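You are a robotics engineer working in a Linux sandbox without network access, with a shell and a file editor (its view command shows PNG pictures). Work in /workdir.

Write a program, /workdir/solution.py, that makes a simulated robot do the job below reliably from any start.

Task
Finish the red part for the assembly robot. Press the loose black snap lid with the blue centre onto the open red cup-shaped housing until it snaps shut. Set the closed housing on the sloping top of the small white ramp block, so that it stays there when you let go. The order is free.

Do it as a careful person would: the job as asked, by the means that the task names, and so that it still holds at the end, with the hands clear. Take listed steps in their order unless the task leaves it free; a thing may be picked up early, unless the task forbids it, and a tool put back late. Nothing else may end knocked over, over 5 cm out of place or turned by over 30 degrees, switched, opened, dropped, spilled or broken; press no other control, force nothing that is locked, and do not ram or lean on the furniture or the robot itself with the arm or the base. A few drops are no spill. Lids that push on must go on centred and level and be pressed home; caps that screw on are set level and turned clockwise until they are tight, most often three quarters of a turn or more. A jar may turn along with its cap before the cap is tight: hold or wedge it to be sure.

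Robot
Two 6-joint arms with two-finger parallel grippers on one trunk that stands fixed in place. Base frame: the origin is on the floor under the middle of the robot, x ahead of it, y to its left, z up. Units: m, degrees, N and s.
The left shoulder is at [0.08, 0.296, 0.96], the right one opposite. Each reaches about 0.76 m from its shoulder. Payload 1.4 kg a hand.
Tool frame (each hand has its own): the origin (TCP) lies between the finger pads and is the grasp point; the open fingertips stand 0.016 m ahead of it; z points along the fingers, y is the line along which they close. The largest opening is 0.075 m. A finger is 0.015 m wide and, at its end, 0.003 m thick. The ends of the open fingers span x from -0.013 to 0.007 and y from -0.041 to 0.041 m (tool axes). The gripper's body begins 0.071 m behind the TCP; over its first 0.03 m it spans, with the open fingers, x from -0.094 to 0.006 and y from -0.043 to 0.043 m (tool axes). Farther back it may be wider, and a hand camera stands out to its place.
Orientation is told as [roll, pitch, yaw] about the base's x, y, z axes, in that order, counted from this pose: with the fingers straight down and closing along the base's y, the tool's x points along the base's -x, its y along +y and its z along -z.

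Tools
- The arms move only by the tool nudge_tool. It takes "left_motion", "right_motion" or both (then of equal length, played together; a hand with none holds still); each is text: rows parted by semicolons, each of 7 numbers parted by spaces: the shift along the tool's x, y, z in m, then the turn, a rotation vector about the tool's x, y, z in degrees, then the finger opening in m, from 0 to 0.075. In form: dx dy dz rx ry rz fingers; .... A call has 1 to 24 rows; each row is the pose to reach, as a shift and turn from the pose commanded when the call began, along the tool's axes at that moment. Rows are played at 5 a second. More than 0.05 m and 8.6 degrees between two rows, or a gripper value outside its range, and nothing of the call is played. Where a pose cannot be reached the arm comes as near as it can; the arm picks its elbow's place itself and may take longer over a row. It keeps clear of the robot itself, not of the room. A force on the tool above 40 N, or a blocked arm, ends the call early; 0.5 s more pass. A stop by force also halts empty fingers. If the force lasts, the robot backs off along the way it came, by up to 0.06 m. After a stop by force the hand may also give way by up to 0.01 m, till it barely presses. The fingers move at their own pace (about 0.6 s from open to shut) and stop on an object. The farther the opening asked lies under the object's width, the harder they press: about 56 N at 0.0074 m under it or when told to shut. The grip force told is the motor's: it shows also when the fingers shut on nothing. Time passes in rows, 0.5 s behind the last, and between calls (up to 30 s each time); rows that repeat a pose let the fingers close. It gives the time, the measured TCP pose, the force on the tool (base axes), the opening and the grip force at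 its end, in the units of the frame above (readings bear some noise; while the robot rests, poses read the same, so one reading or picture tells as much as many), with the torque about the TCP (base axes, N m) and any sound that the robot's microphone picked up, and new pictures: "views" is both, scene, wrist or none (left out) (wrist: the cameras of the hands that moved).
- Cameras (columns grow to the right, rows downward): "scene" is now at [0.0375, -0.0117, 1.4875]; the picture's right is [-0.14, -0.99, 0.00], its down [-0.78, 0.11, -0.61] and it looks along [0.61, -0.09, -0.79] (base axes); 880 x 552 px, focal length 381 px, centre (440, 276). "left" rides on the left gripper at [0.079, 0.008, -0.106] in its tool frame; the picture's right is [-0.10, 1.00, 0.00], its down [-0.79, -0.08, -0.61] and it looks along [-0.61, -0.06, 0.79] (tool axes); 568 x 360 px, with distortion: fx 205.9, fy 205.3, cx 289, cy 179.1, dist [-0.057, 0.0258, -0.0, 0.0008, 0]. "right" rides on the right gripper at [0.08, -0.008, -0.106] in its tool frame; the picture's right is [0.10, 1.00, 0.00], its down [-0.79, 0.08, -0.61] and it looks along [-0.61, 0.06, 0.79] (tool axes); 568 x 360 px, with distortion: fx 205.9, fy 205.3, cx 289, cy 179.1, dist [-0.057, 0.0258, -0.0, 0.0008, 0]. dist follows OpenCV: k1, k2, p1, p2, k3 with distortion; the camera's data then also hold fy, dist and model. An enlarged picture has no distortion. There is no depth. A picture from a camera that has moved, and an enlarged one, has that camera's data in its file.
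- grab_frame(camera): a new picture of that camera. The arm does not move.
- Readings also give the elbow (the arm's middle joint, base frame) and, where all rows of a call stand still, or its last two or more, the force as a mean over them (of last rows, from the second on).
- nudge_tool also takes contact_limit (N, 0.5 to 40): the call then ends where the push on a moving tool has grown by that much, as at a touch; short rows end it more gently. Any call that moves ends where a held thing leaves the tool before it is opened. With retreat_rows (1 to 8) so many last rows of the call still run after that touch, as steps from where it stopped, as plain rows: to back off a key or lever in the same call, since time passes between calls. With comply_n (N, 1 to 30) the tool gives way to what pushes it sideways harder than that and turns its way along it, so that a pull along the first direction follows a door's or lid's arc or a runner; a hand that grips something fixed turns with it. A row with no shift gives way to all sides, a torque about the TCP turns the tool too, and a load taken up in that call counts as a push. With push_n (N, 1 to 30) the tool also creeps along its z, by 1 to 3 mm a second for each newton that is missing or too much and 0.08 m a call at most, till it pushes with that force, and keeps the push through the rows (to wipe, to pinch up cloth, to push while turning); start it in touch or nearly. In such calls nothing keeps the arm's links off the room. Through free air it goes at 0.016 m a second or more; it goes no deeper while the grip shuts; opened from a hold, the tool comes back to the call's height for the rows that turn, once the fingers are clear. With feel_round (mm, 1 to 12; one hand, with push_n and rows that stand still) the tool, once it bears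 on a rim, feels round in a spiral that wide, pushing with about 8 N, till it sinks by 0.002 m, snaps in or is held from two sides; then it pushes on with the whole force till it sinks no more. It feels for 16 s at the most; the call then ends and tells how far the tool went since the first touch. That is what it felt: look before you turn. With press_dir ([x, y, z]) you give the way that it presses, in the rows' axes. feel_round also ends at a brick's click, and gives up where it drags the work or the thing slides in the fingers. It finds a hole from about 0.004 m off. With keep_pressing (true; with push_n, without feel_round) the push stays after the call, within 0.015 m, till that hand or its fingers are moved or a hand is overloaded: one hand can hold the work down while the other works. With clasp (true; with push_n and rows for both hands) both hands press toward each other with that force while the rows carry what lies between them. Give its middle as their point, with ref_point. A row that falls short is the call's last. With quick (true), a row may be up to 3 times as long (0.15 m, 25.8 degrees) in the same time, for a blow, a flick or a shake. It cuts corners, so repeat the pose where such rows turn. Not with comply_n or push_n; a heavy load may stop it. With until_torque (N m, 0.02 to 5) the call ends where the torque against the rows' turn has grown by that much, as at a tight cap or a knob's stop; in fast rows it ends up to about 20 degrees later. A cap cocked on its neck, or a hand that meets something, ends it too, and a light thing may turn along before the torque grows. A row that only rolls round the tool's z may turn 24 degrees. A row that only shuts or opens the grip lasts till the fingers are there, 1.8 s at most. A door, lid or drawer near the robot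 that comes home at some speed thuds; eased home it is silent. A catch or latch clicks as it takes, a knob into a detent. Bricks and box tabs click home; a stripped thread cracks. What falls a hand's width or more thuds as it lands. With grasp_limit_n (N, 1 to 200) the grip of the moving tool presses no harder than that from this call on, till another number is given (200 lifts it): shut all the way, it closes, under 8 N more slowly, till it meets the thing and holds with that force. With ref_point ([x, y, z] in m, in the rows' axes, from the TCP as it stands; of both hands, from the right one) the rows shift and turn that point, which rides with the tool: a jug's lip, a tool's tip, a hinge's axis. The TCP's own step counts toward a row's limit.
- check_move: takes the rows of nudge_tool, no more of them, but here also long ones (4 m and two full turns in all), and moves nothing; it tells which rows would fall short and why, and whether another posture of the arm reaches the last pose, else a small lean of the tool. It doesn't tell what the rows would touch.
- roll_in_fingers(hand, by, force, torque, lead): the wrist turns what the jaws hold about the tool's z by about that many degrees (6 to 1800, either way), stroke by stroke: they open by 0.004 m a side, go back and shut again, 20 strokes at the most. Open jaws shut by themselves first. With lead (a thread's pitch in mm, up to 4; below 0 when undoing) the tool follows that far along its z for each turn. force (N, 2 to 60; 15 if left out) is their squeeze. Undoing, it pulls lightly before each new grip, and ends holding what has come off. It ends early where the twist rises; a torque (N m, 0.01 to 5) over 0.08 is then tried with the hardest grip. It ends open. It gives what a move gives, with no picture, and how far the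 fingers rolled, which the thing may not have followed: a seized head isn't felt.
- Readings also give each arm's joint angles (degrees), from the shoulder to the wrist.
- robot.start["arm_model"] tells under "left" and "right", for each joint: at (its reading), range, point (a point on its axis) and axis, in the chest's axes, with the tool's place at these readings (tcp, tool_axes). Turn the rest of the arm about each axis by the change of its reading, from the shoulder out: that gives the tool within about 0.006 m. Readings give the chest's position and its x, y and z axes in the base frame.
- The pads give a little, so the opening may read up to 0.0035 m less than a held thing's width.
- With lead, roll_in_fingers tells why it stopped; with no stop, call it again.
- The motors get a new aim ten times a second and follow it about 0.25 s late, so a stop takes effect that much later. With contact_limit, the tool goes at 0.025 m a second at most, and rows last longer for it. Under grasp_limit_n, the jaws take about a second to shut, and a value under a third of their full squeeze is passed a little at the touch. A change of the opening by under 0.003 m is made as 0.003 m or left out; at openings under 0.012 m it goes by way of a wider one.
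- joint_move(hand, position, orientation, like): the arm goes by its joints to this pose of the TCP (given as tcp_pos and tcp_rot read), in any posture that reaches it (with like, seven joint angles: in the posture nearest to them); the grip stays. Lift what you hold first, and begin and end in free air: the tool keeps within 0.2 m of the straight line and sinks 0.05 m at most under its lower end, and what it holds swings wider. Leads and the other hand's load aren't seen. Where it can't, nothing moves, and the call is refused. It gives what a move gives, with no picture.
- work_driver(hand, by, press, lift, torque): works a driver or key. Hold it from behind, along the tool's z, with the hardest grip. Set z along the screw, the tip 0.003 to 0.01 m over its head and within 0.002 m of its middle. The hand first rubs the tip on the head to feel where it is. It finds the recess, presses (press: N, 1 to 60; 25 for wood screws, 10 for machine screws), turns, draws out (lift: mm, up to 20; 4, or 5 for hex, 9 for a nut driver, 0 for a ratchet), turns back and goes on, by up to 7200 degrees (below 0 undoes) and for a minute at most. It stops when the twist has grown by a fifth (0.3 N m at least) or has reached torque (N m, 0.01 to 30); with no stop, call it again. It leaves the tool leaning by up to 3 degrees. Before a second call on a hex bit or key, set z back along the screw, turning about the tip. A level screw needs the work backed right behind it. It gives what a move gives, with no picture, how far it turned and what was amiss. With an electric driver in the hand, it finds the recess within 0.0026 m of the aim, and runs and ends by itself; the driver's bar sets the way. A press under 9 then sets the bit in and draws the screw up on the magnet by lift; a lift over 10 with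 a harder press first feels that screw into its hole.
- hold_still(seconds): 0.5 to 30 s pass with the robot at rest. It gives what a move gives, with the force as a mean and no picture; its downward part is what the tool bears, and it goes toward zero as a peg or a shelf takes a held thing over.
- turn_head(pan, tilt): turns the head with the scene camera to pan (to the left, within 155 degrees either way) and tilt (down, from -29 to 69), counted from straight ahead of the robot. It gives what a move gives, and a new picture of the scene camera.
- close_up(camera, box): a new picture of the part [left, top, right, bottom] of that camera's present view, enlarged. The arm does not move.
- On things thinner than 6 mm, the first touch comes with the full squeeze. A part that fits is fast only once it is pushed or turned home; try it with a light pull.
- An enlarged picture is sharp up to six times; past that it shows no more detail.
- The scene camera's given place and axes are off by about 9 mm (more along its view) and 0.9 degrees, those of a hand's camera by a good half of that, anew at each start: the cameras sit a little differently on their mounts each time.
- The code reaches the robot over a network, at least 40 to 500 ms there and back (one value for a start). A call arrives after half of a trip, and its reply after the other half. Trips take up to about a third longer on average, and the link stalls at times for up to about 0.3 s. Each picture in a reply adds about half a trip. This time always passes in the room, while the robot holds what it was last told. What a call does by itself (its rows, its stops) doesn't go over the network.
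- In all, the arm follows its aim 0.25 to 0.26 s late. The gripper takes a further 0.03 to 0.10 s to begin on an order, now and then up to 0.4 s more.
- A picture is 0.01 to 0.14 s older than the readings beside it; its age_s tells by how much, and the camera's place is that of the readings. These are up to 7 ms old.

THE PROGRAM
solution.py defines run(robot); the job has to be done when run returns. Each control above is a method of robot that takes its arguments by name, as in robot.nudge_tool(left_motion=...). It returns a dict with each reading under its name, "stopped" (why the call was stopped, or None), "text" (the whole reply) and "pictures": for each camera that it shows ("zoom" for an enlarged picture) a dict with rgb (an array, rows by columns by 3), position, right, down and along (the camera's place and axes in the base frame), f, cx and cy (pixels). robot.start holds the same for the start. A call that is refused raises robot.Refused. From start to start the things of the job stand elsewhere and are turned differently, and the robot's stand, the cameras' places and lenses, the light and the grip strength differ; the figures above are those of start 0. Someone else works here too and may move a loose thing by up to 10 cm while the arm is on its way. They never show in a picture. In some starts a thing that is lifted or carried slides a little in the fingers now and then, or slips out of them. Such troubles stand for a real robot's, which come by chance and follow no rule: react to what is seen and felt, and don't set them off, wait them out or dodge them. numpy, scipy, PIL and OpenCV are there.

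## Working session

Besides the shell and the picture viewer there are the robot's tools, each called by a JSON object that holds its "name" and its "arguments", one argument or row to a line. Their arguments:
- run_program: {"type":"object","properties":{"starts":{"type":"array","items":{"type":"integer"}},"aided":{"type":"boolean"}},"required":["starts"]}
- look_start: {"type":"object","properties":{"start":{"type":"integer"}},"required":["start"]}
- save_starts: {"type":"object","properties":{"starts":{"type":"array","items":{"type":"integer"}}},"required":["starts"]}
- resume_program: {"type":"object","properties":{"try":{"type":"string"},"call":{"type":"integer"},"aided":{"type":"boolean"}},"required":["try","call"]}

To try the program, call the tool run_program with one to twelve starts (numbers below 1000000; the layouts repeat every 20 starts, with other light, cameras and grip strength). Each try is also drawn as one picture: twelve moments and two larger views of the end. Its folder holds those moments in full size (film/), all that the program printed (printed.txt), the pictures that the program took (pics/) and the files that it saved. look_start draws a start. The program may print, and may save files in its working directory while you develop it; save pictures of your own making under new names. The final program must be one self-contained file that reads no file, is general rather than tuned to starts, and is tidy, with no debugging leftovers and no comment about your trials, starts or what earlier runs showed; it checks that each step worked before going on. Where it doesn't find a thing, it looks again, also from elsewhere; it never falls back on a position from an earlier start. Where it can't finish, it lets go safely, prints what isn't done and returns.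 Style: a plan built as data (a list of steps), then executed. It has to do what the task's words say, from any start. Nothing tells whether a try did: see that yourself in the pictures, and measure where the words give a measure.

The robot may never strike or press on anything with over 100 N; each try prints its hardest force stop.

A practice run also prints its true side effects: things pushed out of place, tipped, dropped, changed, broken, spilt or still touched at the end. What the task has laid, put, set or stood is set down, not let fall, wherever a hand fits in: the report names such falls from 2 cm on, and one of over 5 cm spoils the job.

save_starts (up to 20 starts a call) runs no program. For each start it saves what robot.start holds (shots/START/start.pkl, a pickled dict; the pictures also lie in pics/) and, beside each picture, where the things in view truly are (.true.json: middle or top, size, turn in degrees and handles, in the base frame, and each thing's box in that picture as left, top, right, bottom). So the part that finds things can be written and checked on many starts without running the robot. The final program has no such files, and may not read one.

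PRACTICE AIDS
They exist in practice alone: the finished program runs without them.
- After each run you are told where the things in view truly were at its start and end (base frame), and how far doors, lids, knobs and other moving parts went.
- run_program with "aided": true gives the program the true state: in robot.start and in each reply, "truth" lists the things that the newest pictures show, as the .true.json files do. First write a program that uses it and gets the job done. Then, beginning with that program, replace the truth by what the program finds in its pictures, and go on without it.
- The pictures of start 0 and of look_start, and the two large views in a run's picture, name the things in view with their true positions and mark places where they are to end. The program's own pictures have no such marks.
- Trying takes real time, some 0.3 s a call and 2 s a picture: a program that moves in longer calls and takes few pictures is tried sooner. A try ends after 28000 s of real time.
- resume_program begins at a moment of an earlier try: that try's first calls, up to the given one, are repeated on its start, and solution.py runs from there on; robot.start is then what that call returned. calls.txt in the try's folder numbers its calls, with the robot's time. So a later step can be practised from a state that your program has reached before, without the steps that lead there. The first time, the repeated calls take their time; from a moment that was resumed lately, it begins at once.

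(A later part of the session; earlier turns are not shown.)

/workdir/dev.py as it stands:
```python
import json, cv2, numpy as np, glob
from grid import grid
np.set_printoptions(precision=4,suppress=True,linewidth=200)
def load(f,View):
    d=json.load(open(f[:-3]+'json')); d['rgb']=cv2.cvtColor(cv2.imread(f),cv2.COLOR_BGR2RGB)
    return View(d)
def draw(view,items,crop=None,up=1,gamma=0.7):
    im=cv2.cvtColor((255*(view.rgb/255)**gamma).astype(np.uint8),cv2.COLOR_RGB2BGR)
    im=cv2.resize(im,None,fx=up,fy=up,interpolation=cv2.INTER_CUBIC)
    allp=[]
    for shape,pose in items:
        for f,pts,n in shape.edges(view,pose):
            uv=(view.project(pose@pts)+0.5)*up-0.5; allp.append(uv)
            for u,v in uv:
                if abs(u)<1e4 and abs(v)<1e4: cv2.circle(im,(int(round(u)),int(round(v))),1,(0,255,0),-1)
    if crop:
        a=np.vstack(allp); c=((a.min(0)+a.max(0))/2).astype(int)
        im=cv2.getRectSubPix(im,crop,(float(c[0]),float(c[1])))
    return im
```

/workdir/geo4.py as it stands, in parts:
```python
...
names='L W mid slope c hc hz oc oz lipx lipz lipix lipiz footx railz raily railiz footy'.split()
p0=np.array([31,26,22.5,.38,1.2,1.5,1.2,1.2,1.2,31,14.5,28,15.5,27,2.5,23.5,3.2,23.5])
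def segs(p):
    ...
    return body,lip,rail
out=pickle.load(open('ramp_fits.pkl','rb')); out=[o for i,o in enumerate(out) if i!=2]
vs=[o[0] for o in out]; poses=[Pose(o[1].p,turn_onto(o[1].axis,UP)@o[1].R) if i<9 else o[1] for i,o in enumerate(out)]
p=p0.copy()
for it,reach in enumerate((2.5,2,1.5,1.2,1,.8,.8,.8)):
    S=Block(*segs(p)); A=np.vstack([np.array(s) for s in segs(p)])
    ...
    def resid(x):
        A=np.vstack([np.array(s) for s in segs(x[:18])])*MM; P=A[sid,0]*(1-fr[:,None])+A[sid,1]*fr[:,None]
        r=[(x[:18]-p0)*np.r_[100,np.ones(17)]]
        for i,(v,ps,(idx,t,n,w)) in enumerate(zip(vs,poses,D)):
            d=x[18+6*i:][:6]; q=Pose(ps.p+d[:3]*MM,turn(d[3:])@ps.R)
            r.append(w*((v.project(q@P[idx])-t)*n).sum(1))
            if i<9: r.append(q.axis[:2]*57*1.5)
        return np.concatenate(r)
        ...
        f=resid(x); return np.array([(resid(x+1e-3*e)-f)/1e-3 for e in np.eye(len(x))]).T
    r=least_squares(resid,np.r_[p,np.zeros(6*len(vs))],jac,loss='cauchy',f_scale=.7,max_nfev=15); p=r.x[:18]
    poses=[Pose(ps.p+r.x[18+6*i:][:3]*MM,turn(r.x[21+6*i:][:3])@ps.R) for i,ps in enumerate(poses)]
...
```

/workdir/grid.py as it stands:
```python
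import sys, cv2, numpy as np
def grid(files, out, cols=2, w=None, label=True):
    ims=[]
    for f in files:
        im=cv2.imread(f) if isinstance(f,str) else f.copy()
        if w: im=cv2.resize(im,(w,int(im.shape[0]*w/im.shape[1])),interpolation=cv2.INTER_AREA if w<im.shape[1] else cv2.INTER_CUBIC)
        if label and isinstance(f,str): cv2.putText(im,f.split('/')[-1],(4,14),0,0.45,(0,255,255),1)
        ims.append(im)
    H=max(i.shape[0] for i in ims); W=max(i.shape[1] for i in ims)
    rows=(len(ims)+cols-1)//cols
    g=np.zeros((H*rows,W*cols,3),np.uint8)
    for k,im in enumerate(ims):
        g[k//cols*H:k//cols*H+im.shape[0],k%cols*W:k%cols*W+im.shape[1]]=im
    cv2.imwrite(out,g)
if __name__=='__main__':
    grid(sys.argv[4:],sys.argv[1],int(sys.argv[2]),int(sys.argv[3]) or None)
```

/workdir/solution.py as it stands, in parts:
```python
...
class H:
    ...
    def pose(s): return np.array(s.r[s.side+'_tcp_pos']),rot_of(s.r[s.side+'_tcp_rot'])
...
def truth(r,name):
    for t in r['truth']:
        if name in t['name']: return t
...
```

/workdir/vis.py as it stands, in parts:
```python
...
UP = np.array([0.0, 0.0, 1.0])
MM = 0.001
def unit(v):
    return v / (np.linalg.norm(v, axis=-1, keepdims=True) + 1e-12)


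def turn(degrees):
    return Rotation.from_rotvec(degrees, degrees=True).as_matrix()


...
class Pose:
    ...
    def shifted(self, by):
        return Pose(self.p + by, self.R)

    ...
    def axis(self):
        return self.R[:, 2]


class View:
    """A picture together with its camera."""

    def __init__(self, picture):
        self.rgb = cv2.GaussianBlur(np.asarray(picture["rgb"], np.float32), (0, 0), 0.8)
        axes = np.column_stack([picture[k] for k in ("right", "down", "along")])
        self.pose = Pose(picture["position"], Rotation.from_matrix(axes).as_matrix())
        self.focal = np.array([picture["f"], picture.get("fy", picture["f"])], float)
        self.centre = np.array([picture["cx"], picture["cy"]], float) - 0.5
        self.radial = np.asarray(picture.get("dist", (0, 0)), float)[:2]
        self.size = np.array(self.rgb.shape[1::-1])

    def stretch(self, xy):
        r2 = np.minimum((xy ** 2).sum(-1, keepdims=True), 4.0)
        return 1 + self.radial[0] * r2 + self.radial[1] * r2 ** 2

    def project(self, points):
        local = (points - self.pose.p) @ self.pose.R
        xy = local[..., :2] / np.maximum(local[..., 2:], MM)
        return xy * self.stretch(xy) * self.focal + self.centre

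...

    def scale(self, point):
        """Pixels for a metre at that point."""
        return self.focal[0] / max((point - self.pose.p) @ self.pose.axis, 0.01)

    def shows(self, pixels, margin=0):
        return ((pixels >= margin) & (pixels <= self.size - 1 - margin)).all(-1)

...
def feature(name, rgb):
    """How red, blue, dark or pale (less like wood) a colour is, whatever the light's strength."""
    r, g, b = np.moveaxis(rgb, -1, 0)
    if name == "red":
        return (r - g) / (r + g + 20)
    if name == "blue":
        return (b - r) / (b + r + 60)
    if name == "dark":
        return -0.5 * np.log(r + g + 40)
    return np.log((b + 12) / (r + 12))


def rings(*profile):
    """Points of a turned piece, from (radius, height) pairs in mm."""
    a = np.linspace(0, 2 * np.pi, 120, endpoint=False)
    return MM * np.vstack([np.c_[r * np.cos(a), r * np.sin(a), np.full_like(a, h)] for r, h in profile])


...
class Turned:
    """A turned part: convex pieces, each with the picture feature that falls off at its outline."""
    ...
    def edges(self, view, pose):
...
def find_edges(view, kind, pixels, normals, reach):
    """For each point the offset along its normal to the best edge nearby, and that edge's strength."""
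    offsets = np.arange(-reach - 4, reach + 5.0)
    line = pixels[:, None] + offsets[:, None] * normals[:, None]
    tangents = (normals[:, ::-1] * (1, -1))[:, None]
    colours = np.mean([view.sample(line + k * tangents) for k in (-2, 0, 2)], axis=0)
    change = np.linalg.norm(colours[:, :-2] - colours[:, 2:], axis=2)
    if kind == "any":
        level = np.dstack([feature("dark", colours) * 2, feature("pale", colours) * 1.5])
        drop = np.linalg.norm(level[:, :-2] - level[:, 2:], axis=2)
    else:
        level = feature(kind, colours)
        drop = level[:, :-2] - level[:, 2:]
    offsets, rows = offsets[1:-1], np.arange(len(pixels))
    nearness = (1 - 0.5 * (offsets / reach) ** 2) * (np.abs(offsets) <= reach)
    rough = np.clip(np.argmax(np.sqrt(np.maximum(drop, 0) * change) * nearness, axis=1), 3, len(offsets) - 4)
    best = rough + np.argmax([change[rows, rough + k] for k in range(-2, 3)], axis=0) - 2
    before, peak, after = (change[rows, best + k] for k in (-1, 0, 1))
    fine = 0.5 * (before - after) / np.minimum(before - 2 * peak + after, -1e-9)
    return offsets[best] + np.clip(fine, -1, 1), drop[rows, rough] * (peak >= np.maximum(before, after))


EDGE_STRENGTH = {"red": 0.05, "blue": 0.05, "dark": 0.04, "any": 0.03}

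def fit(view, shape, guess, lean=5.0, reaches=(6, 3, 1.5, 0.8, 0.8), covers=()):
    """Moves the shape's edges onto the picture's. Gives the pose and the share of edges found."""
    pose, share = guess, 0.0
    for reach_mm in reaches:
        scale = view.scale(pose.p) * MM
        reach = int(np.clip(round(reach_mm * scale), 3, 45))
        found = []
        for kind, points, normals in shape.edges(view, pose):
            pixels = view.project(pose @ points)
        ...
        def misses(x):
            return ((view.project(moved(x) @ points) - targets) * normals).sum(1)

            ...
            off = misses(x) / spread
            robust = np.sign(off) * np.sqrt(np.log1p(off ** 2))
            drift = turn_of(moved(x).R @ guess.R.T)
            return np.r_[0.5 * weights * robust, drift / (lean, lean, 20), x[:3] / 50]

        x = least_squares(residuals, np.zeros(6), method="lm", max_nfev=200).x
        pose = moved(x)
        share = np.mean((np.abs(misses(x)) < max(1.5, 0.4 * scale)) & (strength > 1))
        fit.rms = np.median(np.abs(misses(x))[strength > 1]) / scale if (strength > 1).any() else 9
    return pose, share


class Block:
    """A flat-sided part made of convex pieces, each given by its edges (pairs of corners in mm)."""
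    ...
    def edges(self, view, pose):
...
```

View /workdir/view/a.png

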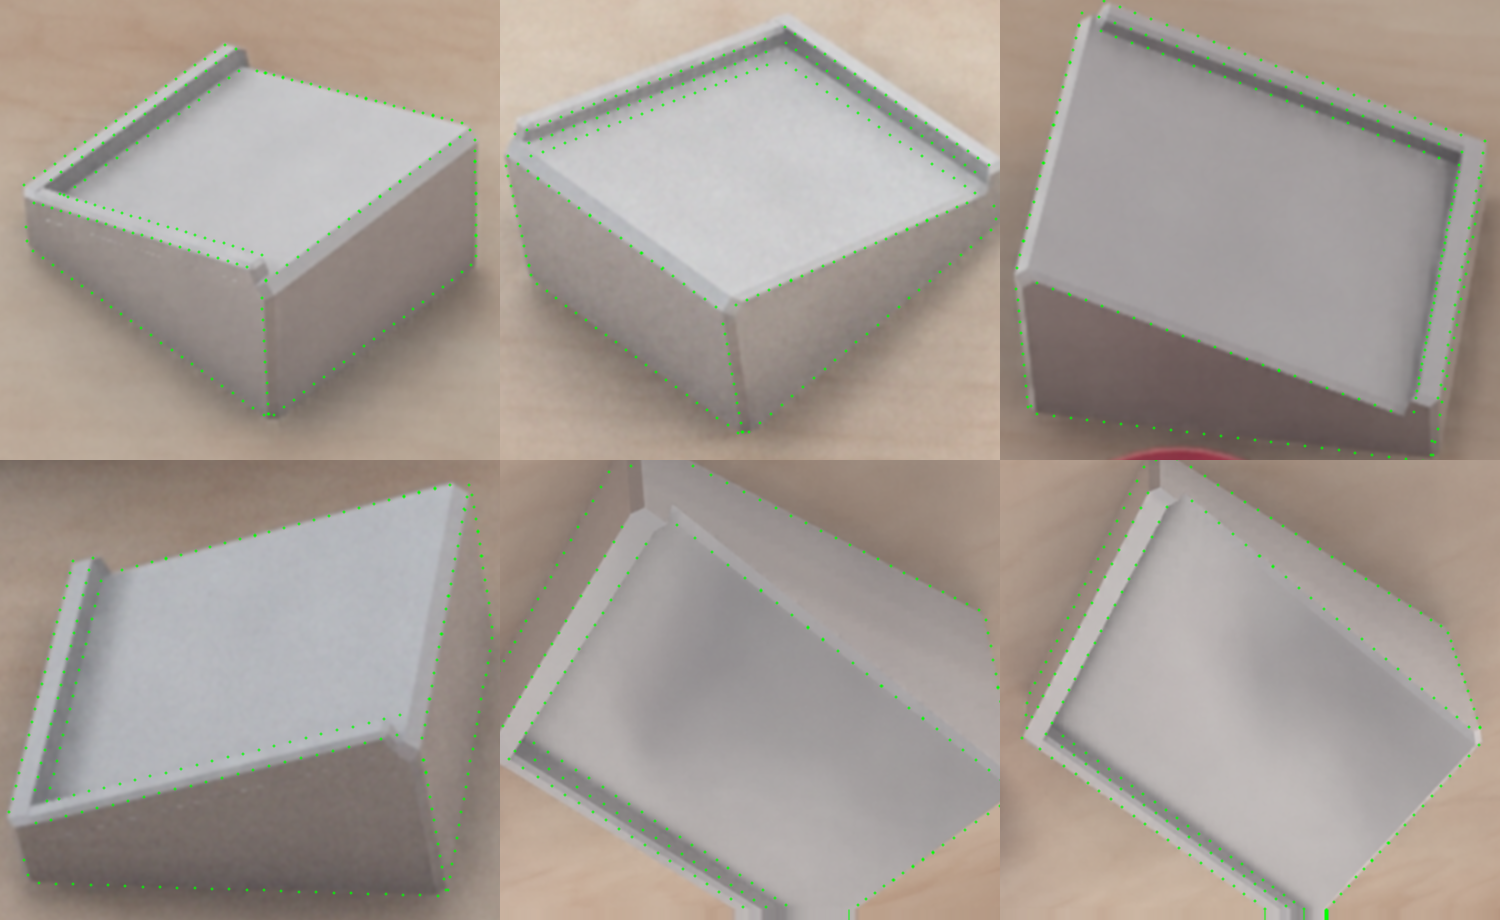

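```bash
cd /workdir; python3 - <<'EOF'
s=open('geo4.py').read()
s=s.replace("p0=np.array([31,26,22.5,.38,1.2,1.5,1.2,1.2,1.2,31,14.5,28,15.5,27,2.5,23.5,3.2,23.5])","p0=np.array([31,26,21.6,.404,1.2,1.8,2.0,1.1,1.1,31,14.2,28,15,26.5,2.3,23.5,3,23.3])")
s=s.replace("(2.5,2,1.5,1.2,1,.8,.8,.8)","(1.5,1.5,1.2,1,.8,.7,.7,.7,.7,.7)").replace("np.r_[100,np.ones(17)]","np.r_[100,1,1,1,np.ones(5)*(200 if it<6 else 8),np.ones(9)*(10 if it<3 else 1)]")
s=s.replace("loss='cauchy',f_scale=.7","loss=lambda z:np.where(np.arange(len(z))<18,[z,z*0+1,z*0],[np.log1p(z),1/(1+z),-1/(1+z)**2]),f_scale=.7")
open('geo4.py','w').write(s)
EOF
export OMP_NUM_THREADS=1; time python3 geo4.py
```

```text
{'L': 31.0, 'W': 25.87, 'mid': 22.12, 'slope': 0.41, 'c': 1.17, 'hc': 1.99, 'hz': 2.08, 'oc': 1.07, 'oz': 1.14, 'lipx': 31.17, 'lipz': 13.3, 'lipix': 28.0, 'lipiz': 14.23, 'footx': 26.63, 'railz': 1.79, 'raily': 23.08, 'railiz': 3.04, 'footy': 22.89} 0.23955449255916123 22.144205984275995
[0.5841 0.094  0.8967] [1.1 1.2 0. ]
[0.462  0.1652 0.9186] [0.1 2.1 0. ]
[0.5144 0.1428 0.8954] [0. 1. 0.]
[0.5035 0.0682 0.9198] [-1.  0.  0.]
[0.539  0.0816 0.9214] [ 0.2 -0.8  0. ]
[0.4867 0.0845 0.9302] [-1.4 -0.3  0. ]
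[0.518  0.1905 0.915 ] [-0.3  0.3  0. ]
[0.5098 0.1866 0.9251] [-0.2 -0.1  0. ]
[0.4396 0.1294 0.9103] [-1. -1.  0.]
[0.484  0.1568 0.9219] [-3.6 -7.3  0. ]
[0.4825 0.1582 0.9248] [-1.7 -0.5  0. ]
real	0m8.977s
user	0m8.633s
sys	0m0.096s
```

View /workdir/view/a.png

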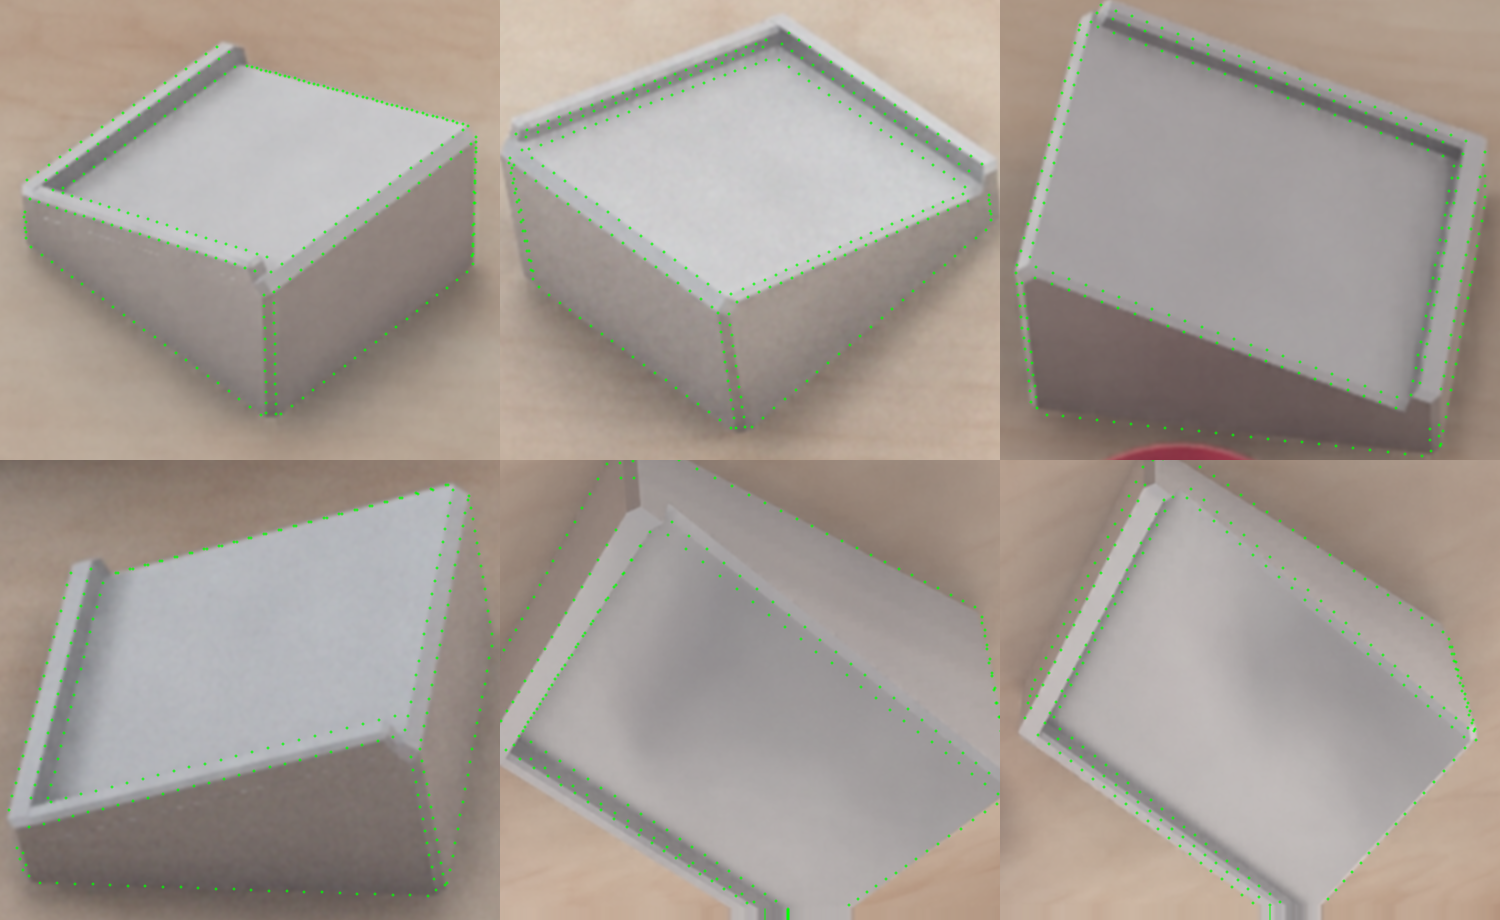

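```bash
cd /workdir; cat > geo5.py <<'EOF'
from vis import *
from dev import *
ims=[]
for s,(x0,y0) in ((0,(305,225)),(4,(315,175)),(5,(340,125)),(11,(330,170))):
    im=cv2.imread(f'runs/003_start{s}/pics/003_zoom.png')[y0:y0+240,x0:x0+266].astype(np.float32)
    lo,hi=np.percentile(im,[1,99.5]); im=np.clip((im-lo)/(hi-lo)*235+15,0,255).astype(np.uint8)
    ims.append(cv2.resize(im,None,fx=3,fy=3,interpolation=cv2.INTER_CUBIC))
grid(ims,'view/a.png',2)
EOF
python3 geo5.py
```

```text
(no output)
```

View /workdir/view/a.png

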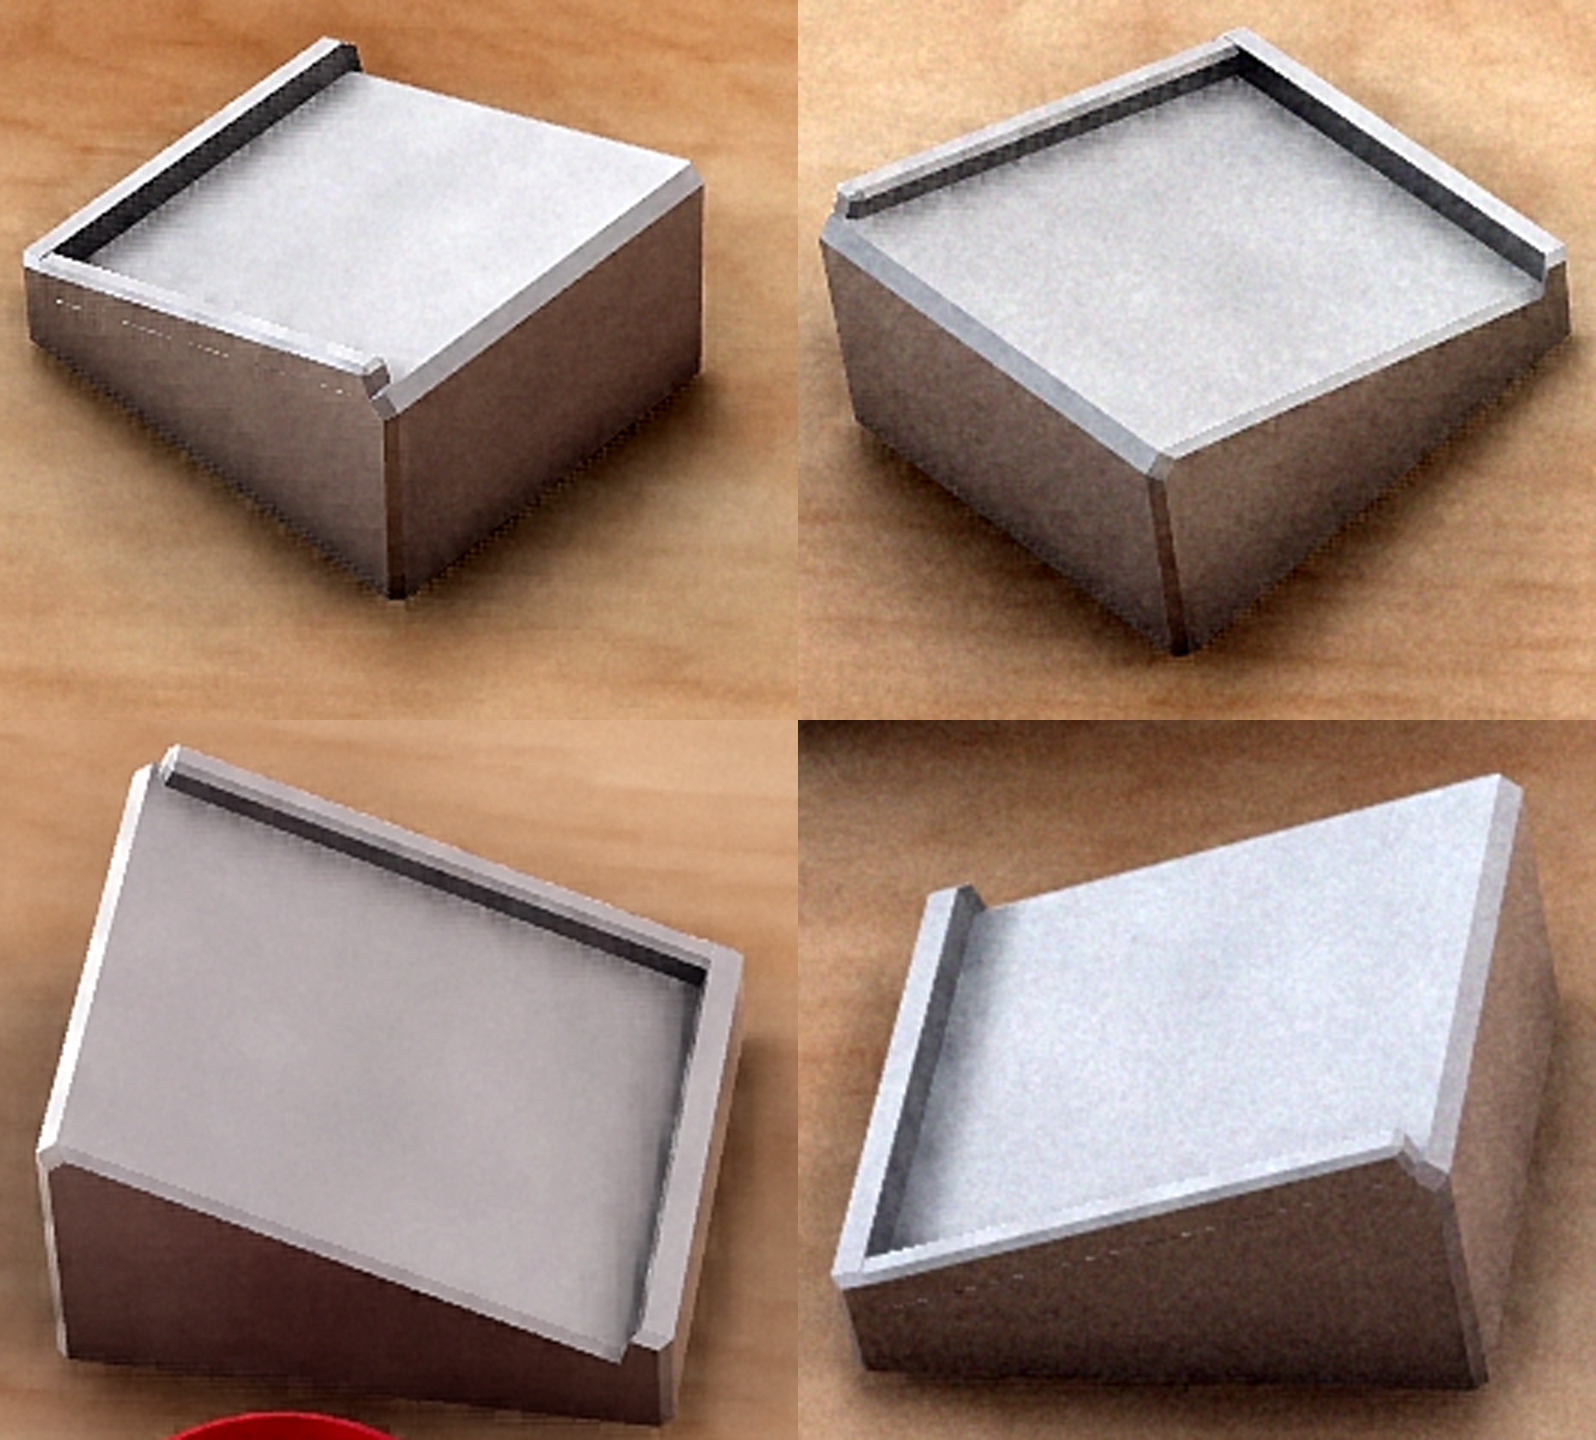

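```bash
cd /workdir; cat > geo6.py <<'EOF'
from vis import *
from dev import *
import pickle
off={0:((305,225),(0,0)),4:((315,175),(798,0)),5:((340,125),(0,720)),11:((330,170),(798,720))}
F=pickle.load(open('ramp_fits.pkl','rb')); F={s:F[i] for i,s in enumerate([0,1,2,4,5,7,10,11,13,18])}
P={'A':([-29,-25,33],{0:(690,160),4:(1163,451),5:(60,1146),11:(1500,773)}),
'B':([-31,-25,31],{0:(703,184),4:(1149,476),11:(1522,789),5:(38,1156)}),
'C':([-31,25,31],{0:(399,414),4:(821,238),11:(1448,1174),5:(135,772)}),
'D':([-31,25,0],{0:(407,599),4:(857,421),11:(1487,1383)}),
'D2':([-30,26,0],{0:(388,599),11:(1469,1388)}),
'E':([-31,-25,0],{0:(700,372),4:(1172,656),11:(1558,1000),5:(60,1350)}),
'E2':([-30,-26,0],{4:(1194,655),5:(69,1358)}),
'F':([31,-25,14],{0:(325,38),4:(1565,245),5:(673,1337),11:(929,893)}),
'G':([28,-25,15],{0:(344,41),5:(642,1326),11:(960,885)}),
'H':([27,23,11],{4:(1237,75),5:(703,988)}),
'I':([31,25,14],{0:(25,250),4:(1243,27),5:(742,957),11:(833,1273)}),
'J':([-29,23,33],{4:(846,218),5:(166,785)}),
'K':([30,-26,0],{4:(1566,337),5:(663,1423)}),
'M':([30,26,0],{0:(33,342),11:(870,1371)}),
'N':([27,-26,10],{4:(1541,297),5:(622,1362)}),
'O':([-28,26,35],{0:(362,375),11:(1395,1158)}),
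'P':([-28,25,36],{4:(841,183),5:(177,745)}),
'Q':([-28,23,35],{4:(848,203),5:(168,771)}),
'R':([28,24,14],{0:(52,251),11:(866,1256)})}
N=list(P); X0=np.array([P[n][0] for n in N],float); S=list(off)
def res(x):
    X=x[:X0.size].reshape(-1,3); r=[((X-X0)*.1).ravel()]
    for i,s in enumerate(S):
        d=x[X0.size+6*i:][:6]; v,ps=F[s]; q=Pose(ps.p+d[:3]*MM,turn(d[3:])@ps.R); r.append(q.axis[:2]*57*.7)
        for j,n in enumerate(N):
            if s in P[n][1]: r.append(v.project(q@(X[j]*MM))-((np.array(P[n][1][s])-off[s][1]+.5)/3-.5+off[s][0]))
    g=lambda n:X[N.index(n)]
    r.append(10*np.array([g('B')[0]+31,g('C')[0]+31,g('F')[0]+g('I')[0]-62,g('C')[1]+g('B')[1]]+[g(n)[2]*.3 for n in ('D','D2','E','E2','K','M')]))
    return np.concatenate(r)
r=least_squares(res,np.r_[X0.ravel(),np.zeros(24)],diff_step=None)
for n,x in zip(N,r.x[:X0.size].reshape(-1,3)): print(n,x.round(1))
print(np.std(r.fun))
for i,s in enumerate(S): print(F[s][1].p+r.x[X0.size+6*i:][:3]*MM)
EOF
python3 geo6.py
```

```text
A [-28.8 -25.   33.1]
B [-31.  -24.9  31. ]
C [-31.   24.9  31.4]
D [-30.7  24.9  -0. ]
D2 [-29.1  26.    0. ]
E [-30.9 -24.4  -0.1]
E2 [-29.5 -25.9   0.2]
F [ 31.  -24.5  13.4]
G [ 27.8 -24.6  14.7]
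H [27.3 22.9 10.4]
I [31.  24.9 13.7]
J [-27.6  24.3  31.4]
K [ 29.9 -25.1  -0.1]
M [29.8 26.1  0. ]
N [ 26.  -25.5   9.8]
O [-26.6  26.   35.2]
P [-26.6  25.6  35.6]
Q [-27.2  24.   33.8]
R [27.9 23.5 14.8]
0.27497290852423745
[0.5855 0.0937 0.8956]
[0.4967 0.1375 0.9189]
[0.502  0.0681 0.9224]
[0.5194 0.1908 0.9139]
```

```bash
cd /workdir
python3 - <<'EOF'
s=open('vis.py').read()
s=s.replace('''    return Rotation.from_rotvec(degrees, degrees=True).as_matrix()''','''    return cv2.Rodrigues(np.radians(np.asarray(degrees, float)))[0]''')
a=s.index('class View:'); b=s.index('    def stretch(')
s=s[:a]+'''class View:
    """A picture together with its camera; `shift` corrects the camera's given place."""

    def __init__(self, picture, shift=Pose((0, 0, 0))):
        self.rgb = cv2.GaussianBlur(np.asarray(picture["rgb"], np.float32), (0, 0), 0.8)
        axes = np.column_stack([picture[k] for k in ("right", "down", "along")])
        self.pose = shift @ Pose(picture["position"], Rotation.from_matrix(axes).as_matrix())
        self.focal = np.array([picture["f"], picture.get("fy", picture["f"])], float)
        self.centre = np.array([picture["cx"], picture["cy"]], float) - 0.5
        self.radial = np.asarray(picture.get("dist", (0, 0)), float)[:2]
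        self.size = np.array(self.rgb.shape[1::-1])

'''+s[b:]
s=s.replace('''    def scale(self, point):''','''    def at_height(self, pixel, z):
        ray = self.ray(pixel)
        return self.pose.p + ray * (z - self.pose.p[2]) / min(ray[2], -0.01)

    def scale(self, point):''')
s=s.replace('''    if name == "dark":
        return -0.5 * np.log(r + g + 40)
''','''    if name == "dark":
        return -0.5 * np.log(r + g + 40)
    if name == "any":
        return np.stack([2 * feature("dark", rgb), 1.5 * feature("pale", rgb)], -1)
''')
s=s.replace('''    if kind == "any":
        level = np.dstack([feature("dark", colours) * 2, feature("pale", colours) * 1.5])
        drop = np.linalg.norm(level[:, :-2] - level[:, 2:], axis=2)
    else:
        level = feature(kind, colours)
        drop = level[:, :-2] - level[:, 2:]
''','''    level = feature(kind, colours)
    drop = level[:, :-2] - level[:, 2:]
    if kind == "any":
        drop = np.linalg.norm(drop, axis=2)
''')
s=s.replace("        fit.rms = np.median(np.abs(misses(x))[strength > 1]) / scale if (strength > 1).any() else 9\n","")
s+='''

def search(view, shape, guesses, radius, keep=3):
    """Slides each guess across the picture and gives the placings whose edges match best."""
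    shrink = min(1.0, 1 / (view.scale(guesses[0].p) * MM))
    small = cv2.resize(view.rgb, None, fx=shrink, fy=shrink, interpolation=cv2.INTER_AREA)
    half = int(radius * view.scale(guesses[0].p) * shrink) + 1
    maps, results = {}, []

    def edge_map(kind, sector):
        if (kind, sector) not in maps:
            level = feature(kind, small)
            dx, dy = (cv2.Sobel(level, cv2.CV_32F, *order) / 8 for order in ((1, 0), (0, 1)))
            c, s = np.cos(sector * np.pi / 8), np.sin(sector * np.pi / 8)
            across, along = -(dx * c + dy * s), np.abs(dy * c - dx * s)
            if kind == "any":
                across, along = np.linalg.norm(across, axis=2), np.linalg.norm(along, axis=2)
            match = np.clip((across - along) / (1.5 * EDGE_STRENGTH[kind]), 0, 1).astype(np.float32)
            maps[kind, sector] = np.pad(cv2.GaussianBlur(match, (0, 0), 1.0), 2 * half)
        return maps[kind, sector]

    for guess in guesses:
        total, count = np.zeros((2 * half + 1,) * 2, np.float32), 0
        for kind, points, normals in shape.edges(view, guess):
            cells = np.rint((view.project(guess @ points) + 0.5) * shrink - 0.5).astype(int) + half
            sectors = np.rint(np.arctan2(normals[:, 1], normals[:, 0]) * 8 / np.pi).astype(int) % 16
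            count += len(points)
            for (u, v), sector in zip(cells, sectors):
                window = edge_map(kind, sector)[v:v + 2 * half + 1, u:u + 2 * half + 1]
                if min(u, v) >= 0 and window.shape == total.shape:
                    total += window
        _, score, _, best = cv2.minMaxLoc(total)
        middle = guess @ shape.cloud.mean(0)
        ray = view.ray(view.project(middle) + (np.array(best) - half) / shrink)
        there = view.pose.p + ray * ((middle - view.pose.p) @ view.pose.axis) / (ray @ view.pose.axis)
        results.append((score / max(count, 1), guess.shifted(there - middle)))
    return [pose for _, pose in sorted(results, key=lambda result: -result[0])[:keep]]
'''
open('vis.py','w').write(s)
EOF
cat > parts.py <<'EOF'


# ---------------------------------------------------------------- the parts (mm, origin under the middle)

BENCH_Z = 0.92
RAMP_SLOPE = 22.0


def ramp_top(x):
    return 21.4 - x * np.tan(np.radians(RAMP_SLOPE))


def ramp_shape():
    def across(x, z, end=24.8):
        return (x, -24.8, z), (x, end, z)

    def along(y, above):
        return (-27, y, ramp_top(-27) + above), (27, y, ramp_top(27) + above)

    def uprights(corners, low, high):
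        return [((x, y, low(x)), (x, y, high(x))) for x, y in corners]

    corners = [(a * x, b * y) for x, y in ((31, 24.8), (29.8, 26)) for a in (-1, 1) for b in (-1, 1)]
    wedge = [across(31, 0), across(-31, 0), ((-29.8, 26, 0), (29.8, 26, 0)), ((-29.8, -26, 0), (29.8, -26, 0)),
             across(-31, 31.2), across(-28.8, ramp_top(-28.8)), across(27.2, ramp_top(27.2), 23.6),
             along(-26, -1.1), along(-24.9, 0), along(23.6, 0),
             *uprights(corners, lambda x: 0, lambda x: ramp_top(x) - 2.7)]
    lip = [across(31, 13.5), across(27.9, 14.7, 23.6),
           *uprights([(x, y) for x in (27.2, 31) for y in (-24.8, 24.8)], lambda x: 8, lambda x: 9)]
    rail = [along(26, 2.6), along(23.7, 2.4),
            *uprights([(x, y) for x in (-27, 27) for y in (23.6, 26)], lambda x: ramp_top(x) - 2, ramp_top)]
    return Block(wedge, lip, rail)


RAMP = ramp_shape()
HOUSING = Turned(("red", rings((22.93, 0), (22.93, 2.85)), 140),
                 ("red", rings((20.0, 2.85), (20.15, 24.65), (18.0, 26.95)), 140))
LID = Turned(("dark", rings((20, 3.5), (20, 9.25), (19.35, 10)), 140),
             ("blue", rings((9.1, 10)), 100))


def spots(view, shape, bench):
    """Places on the bench where a patch of the part's colour and rough size shows."""
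    kind, height, least, most = {HOUSING: ("red", 0.013, 300, 3500), LID: ("blue", 0.01, 40, 500),
                                 RAMP: ("pale", 0.02, 700, 6500)}[shape]
    level = feature(kind, view.rgb)
    wood = np.array([(x, y, bench) for x in np.linspace(0.4, 0.65, 12) for y in np.linspace(-0.25, 0.3, 24)])
    pixels = view.project(wood)
    pixels = np.rint(pixels[view.shows(pixels)]).astype(int)
    if len(pixels) < 10:
        return []
    samples = view.rgb[pixels[:, 1], pixels[:, 0]]
    colour = np.median(samples[samples.sum(1) >= np.median(samples.sum(1))], axis=0)
    mask = level > feature(kind, colour) + {"red": 0.22, "blue": 0.33, "pale": 0.16}[kind]
    if shape is RAMP:
        mask &= view.rgb.sum(2) > 0.6 * colour.sum()
    _, _, stats, middles = cv2.connectedComponentsWithStats(mask.astype(np.uint8))
    found = []
    for area, middle in zip(stats[1:, cv2.CC_STAT_AREA], middles[1:]):
        place = view.at_height(middle, bench + height)
        if least < area / (view.scale(place) * MM) ** 2 < most and 0.25 < place[0] < 0.73 and abs(place[1]) < 0.55:
            found.append(Pose(place - UP * height))
    return sorted(found, key=lambda pose: np.linalg.norm(pose.p[:2] - (0.48, 0.05)))


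def locate(view, shape, guess, radius, lean, any_turn=False, covers=()):
    """The part's pose near the guess and the share of its edges that were found."""
    sight = guess.p - view.pose.p
    depths = (0,) if np.linalg.norm(sight) > 0.4 else (-0.016, -0.008, 0, 0.008, 0.016)
    yaws = range(0, 360, 8) if any_turn else (-5, 0, 5) if shape is RAMP else (0,)
    guesses = [Pose(guess.p + unit(sight) * depth, guess.R @ turn(UP * yaw)) for depth in depths for yaw in yaws]
    starts = search(view, shape, guesses, radius, keep=4 if shape is RAMP else 1)
    return max((fit(view, shape, start, lean, covers=covers) for start in starts), key=lambda result: result[1])
EOF
sed -i 's/reaches=(6, 3, 1.5, 0.8, 0.8)/reaches=(3, 2, 1.2, 0.8, 0.8)/' vis.py
cat > t1.py <<'EOF'
exec(open('vis.py').read()+open('parts.py').read())
from dev import *
import pickle,time
for i in range(20):
    s=pickle.load(open(f'shots/{i}/start.pkl','rb')); v=View(s['pictures']['scene'])
    T={t['name']:t for t in json.load(open(f'shots/{i}/pics/000_scene.true.json'))['things']}
    o=[]
    for n,sh in (('flanged housing',HOUSING),('snap lid',LID),('steep ramp block',RAMP)):
        c=spots(v,sh,.92); o.append([int(1000*np.linalg.norm(p.p[:2]-T[n]['centre'][:2])) if n in T else p.p.round(2) for p in c])
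    print(i,o)
for s in [0,1,2,4,5,7,10,11,13,18]:
    T={t['name']:t for t in json.load(open(f'runs/003_start{s}/truth.json'))}
    full=load(f'runs/003_start{s}/pics/001_scene.png',View); o=[]; t0=time.time()
    for k,n,sh in ((2,'flanged housing',HOUSING),(4,'snap lid',LID),(3,'steep ramp block',RAMP)):
        v=load(f'runs/003_start{s}/pics/00{k}_zoom.png',View)
        g=min(spots(full,sh,.92),key=lambda p:np.linalg.norm(p.p[:2]-T[n]['centre'][:2]))
        p,q=locate(v,sh,g,.02,1.5,any_turn=sh is RAMP)
        o+=[((p.p-np.r_[T[n]['centre'][:2],.92])*1000).round().astype(int),round(float(q),2)]
    print(s,*o,round((np.degrees(np.arctan2(p.R[1,0],p.R[0,0]))-T[n]['yaw']+180)%360-180,1),round(time.time()-t0,1))
EOF
export OMP_NUM_THREADS=1; python3 t1.py
```

```text
0 [[14], [15], [14, 382]]
1 [[18], [19], [13, 461]]
2 [[21], [24], [20, 536]]
3 [[5], [2], [15, 512]]
4 [[5], [9], [6, 529]]
5 [[13], [15], [14, 384]]
6 [[8], [10], [6, 449]]
7 [[17], [19], [20, 468]]
8 [[21], [23], [19, 496]]
9 [[10], [10], [13, 478]]
10 [[5], [0], [8, 480]]
11 [[4], [6], [5, 541]]
12 [[12], [array([ 0.51, -0.1 ,  0.92])], [15, 540]]
13 [[10], [10], [11, 553]]
14 [[3], [1], [1, 392]]
15 [[17], [15], [20, 499]]
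16 [[10], [6], [549]]
17 [[15], [13], [15, 392]]
18 [[4], [5], [2, 422]]
19 [[3], [3], [2, 492]]
0 [ 15   8 -30] 0.99 [ 14   8 -29] 0.99 [  9   9 -23] 0.9 -0.1 0.9
1 [-12  -1 -12] 0.99 [-15  -3 -11] 0.99 [-23  -5   5] 0.72 -1.5 0.7
2 [13 -6 10] 0.94 [12 -6 10] 0.99 [ 7 -7 13] 0.85 -0.1 0.8
4 [14 -2 -9] 0.98 [13 -3 -7] 0.99 [12 -1 -6] 0.91 0.2 0.7
5 [15 -7 -2] 0.88 [14 -9  1] 0.99 [11 -8  3] 0.87 -0.4 0.7
7 [25 -8 -7] 0.96 [22 -8 -5] 0.98 [16 -8  7] 0.85 -2.4 0.7
10 [-2 -4  3] 0.99 [-3 -5  8] 0.98 [-9 -3  9] 0.82 0.7 0.7
11 [  9  -4 -10] 1.0 [ 8 -6 -5] 0.98 [ 3 -5 -5] 0.96 0.3 0.7
13 [ 5 11 -3] 1.0 [ 5 10  1] 0.99 [-4 10  6] 0.8 -0.1 0.7
18 [ 11   5 -14] 0.94 [ 10   3 -12] 0.99 [ 6  3 -7] 0.69 -0.8 0.7
```

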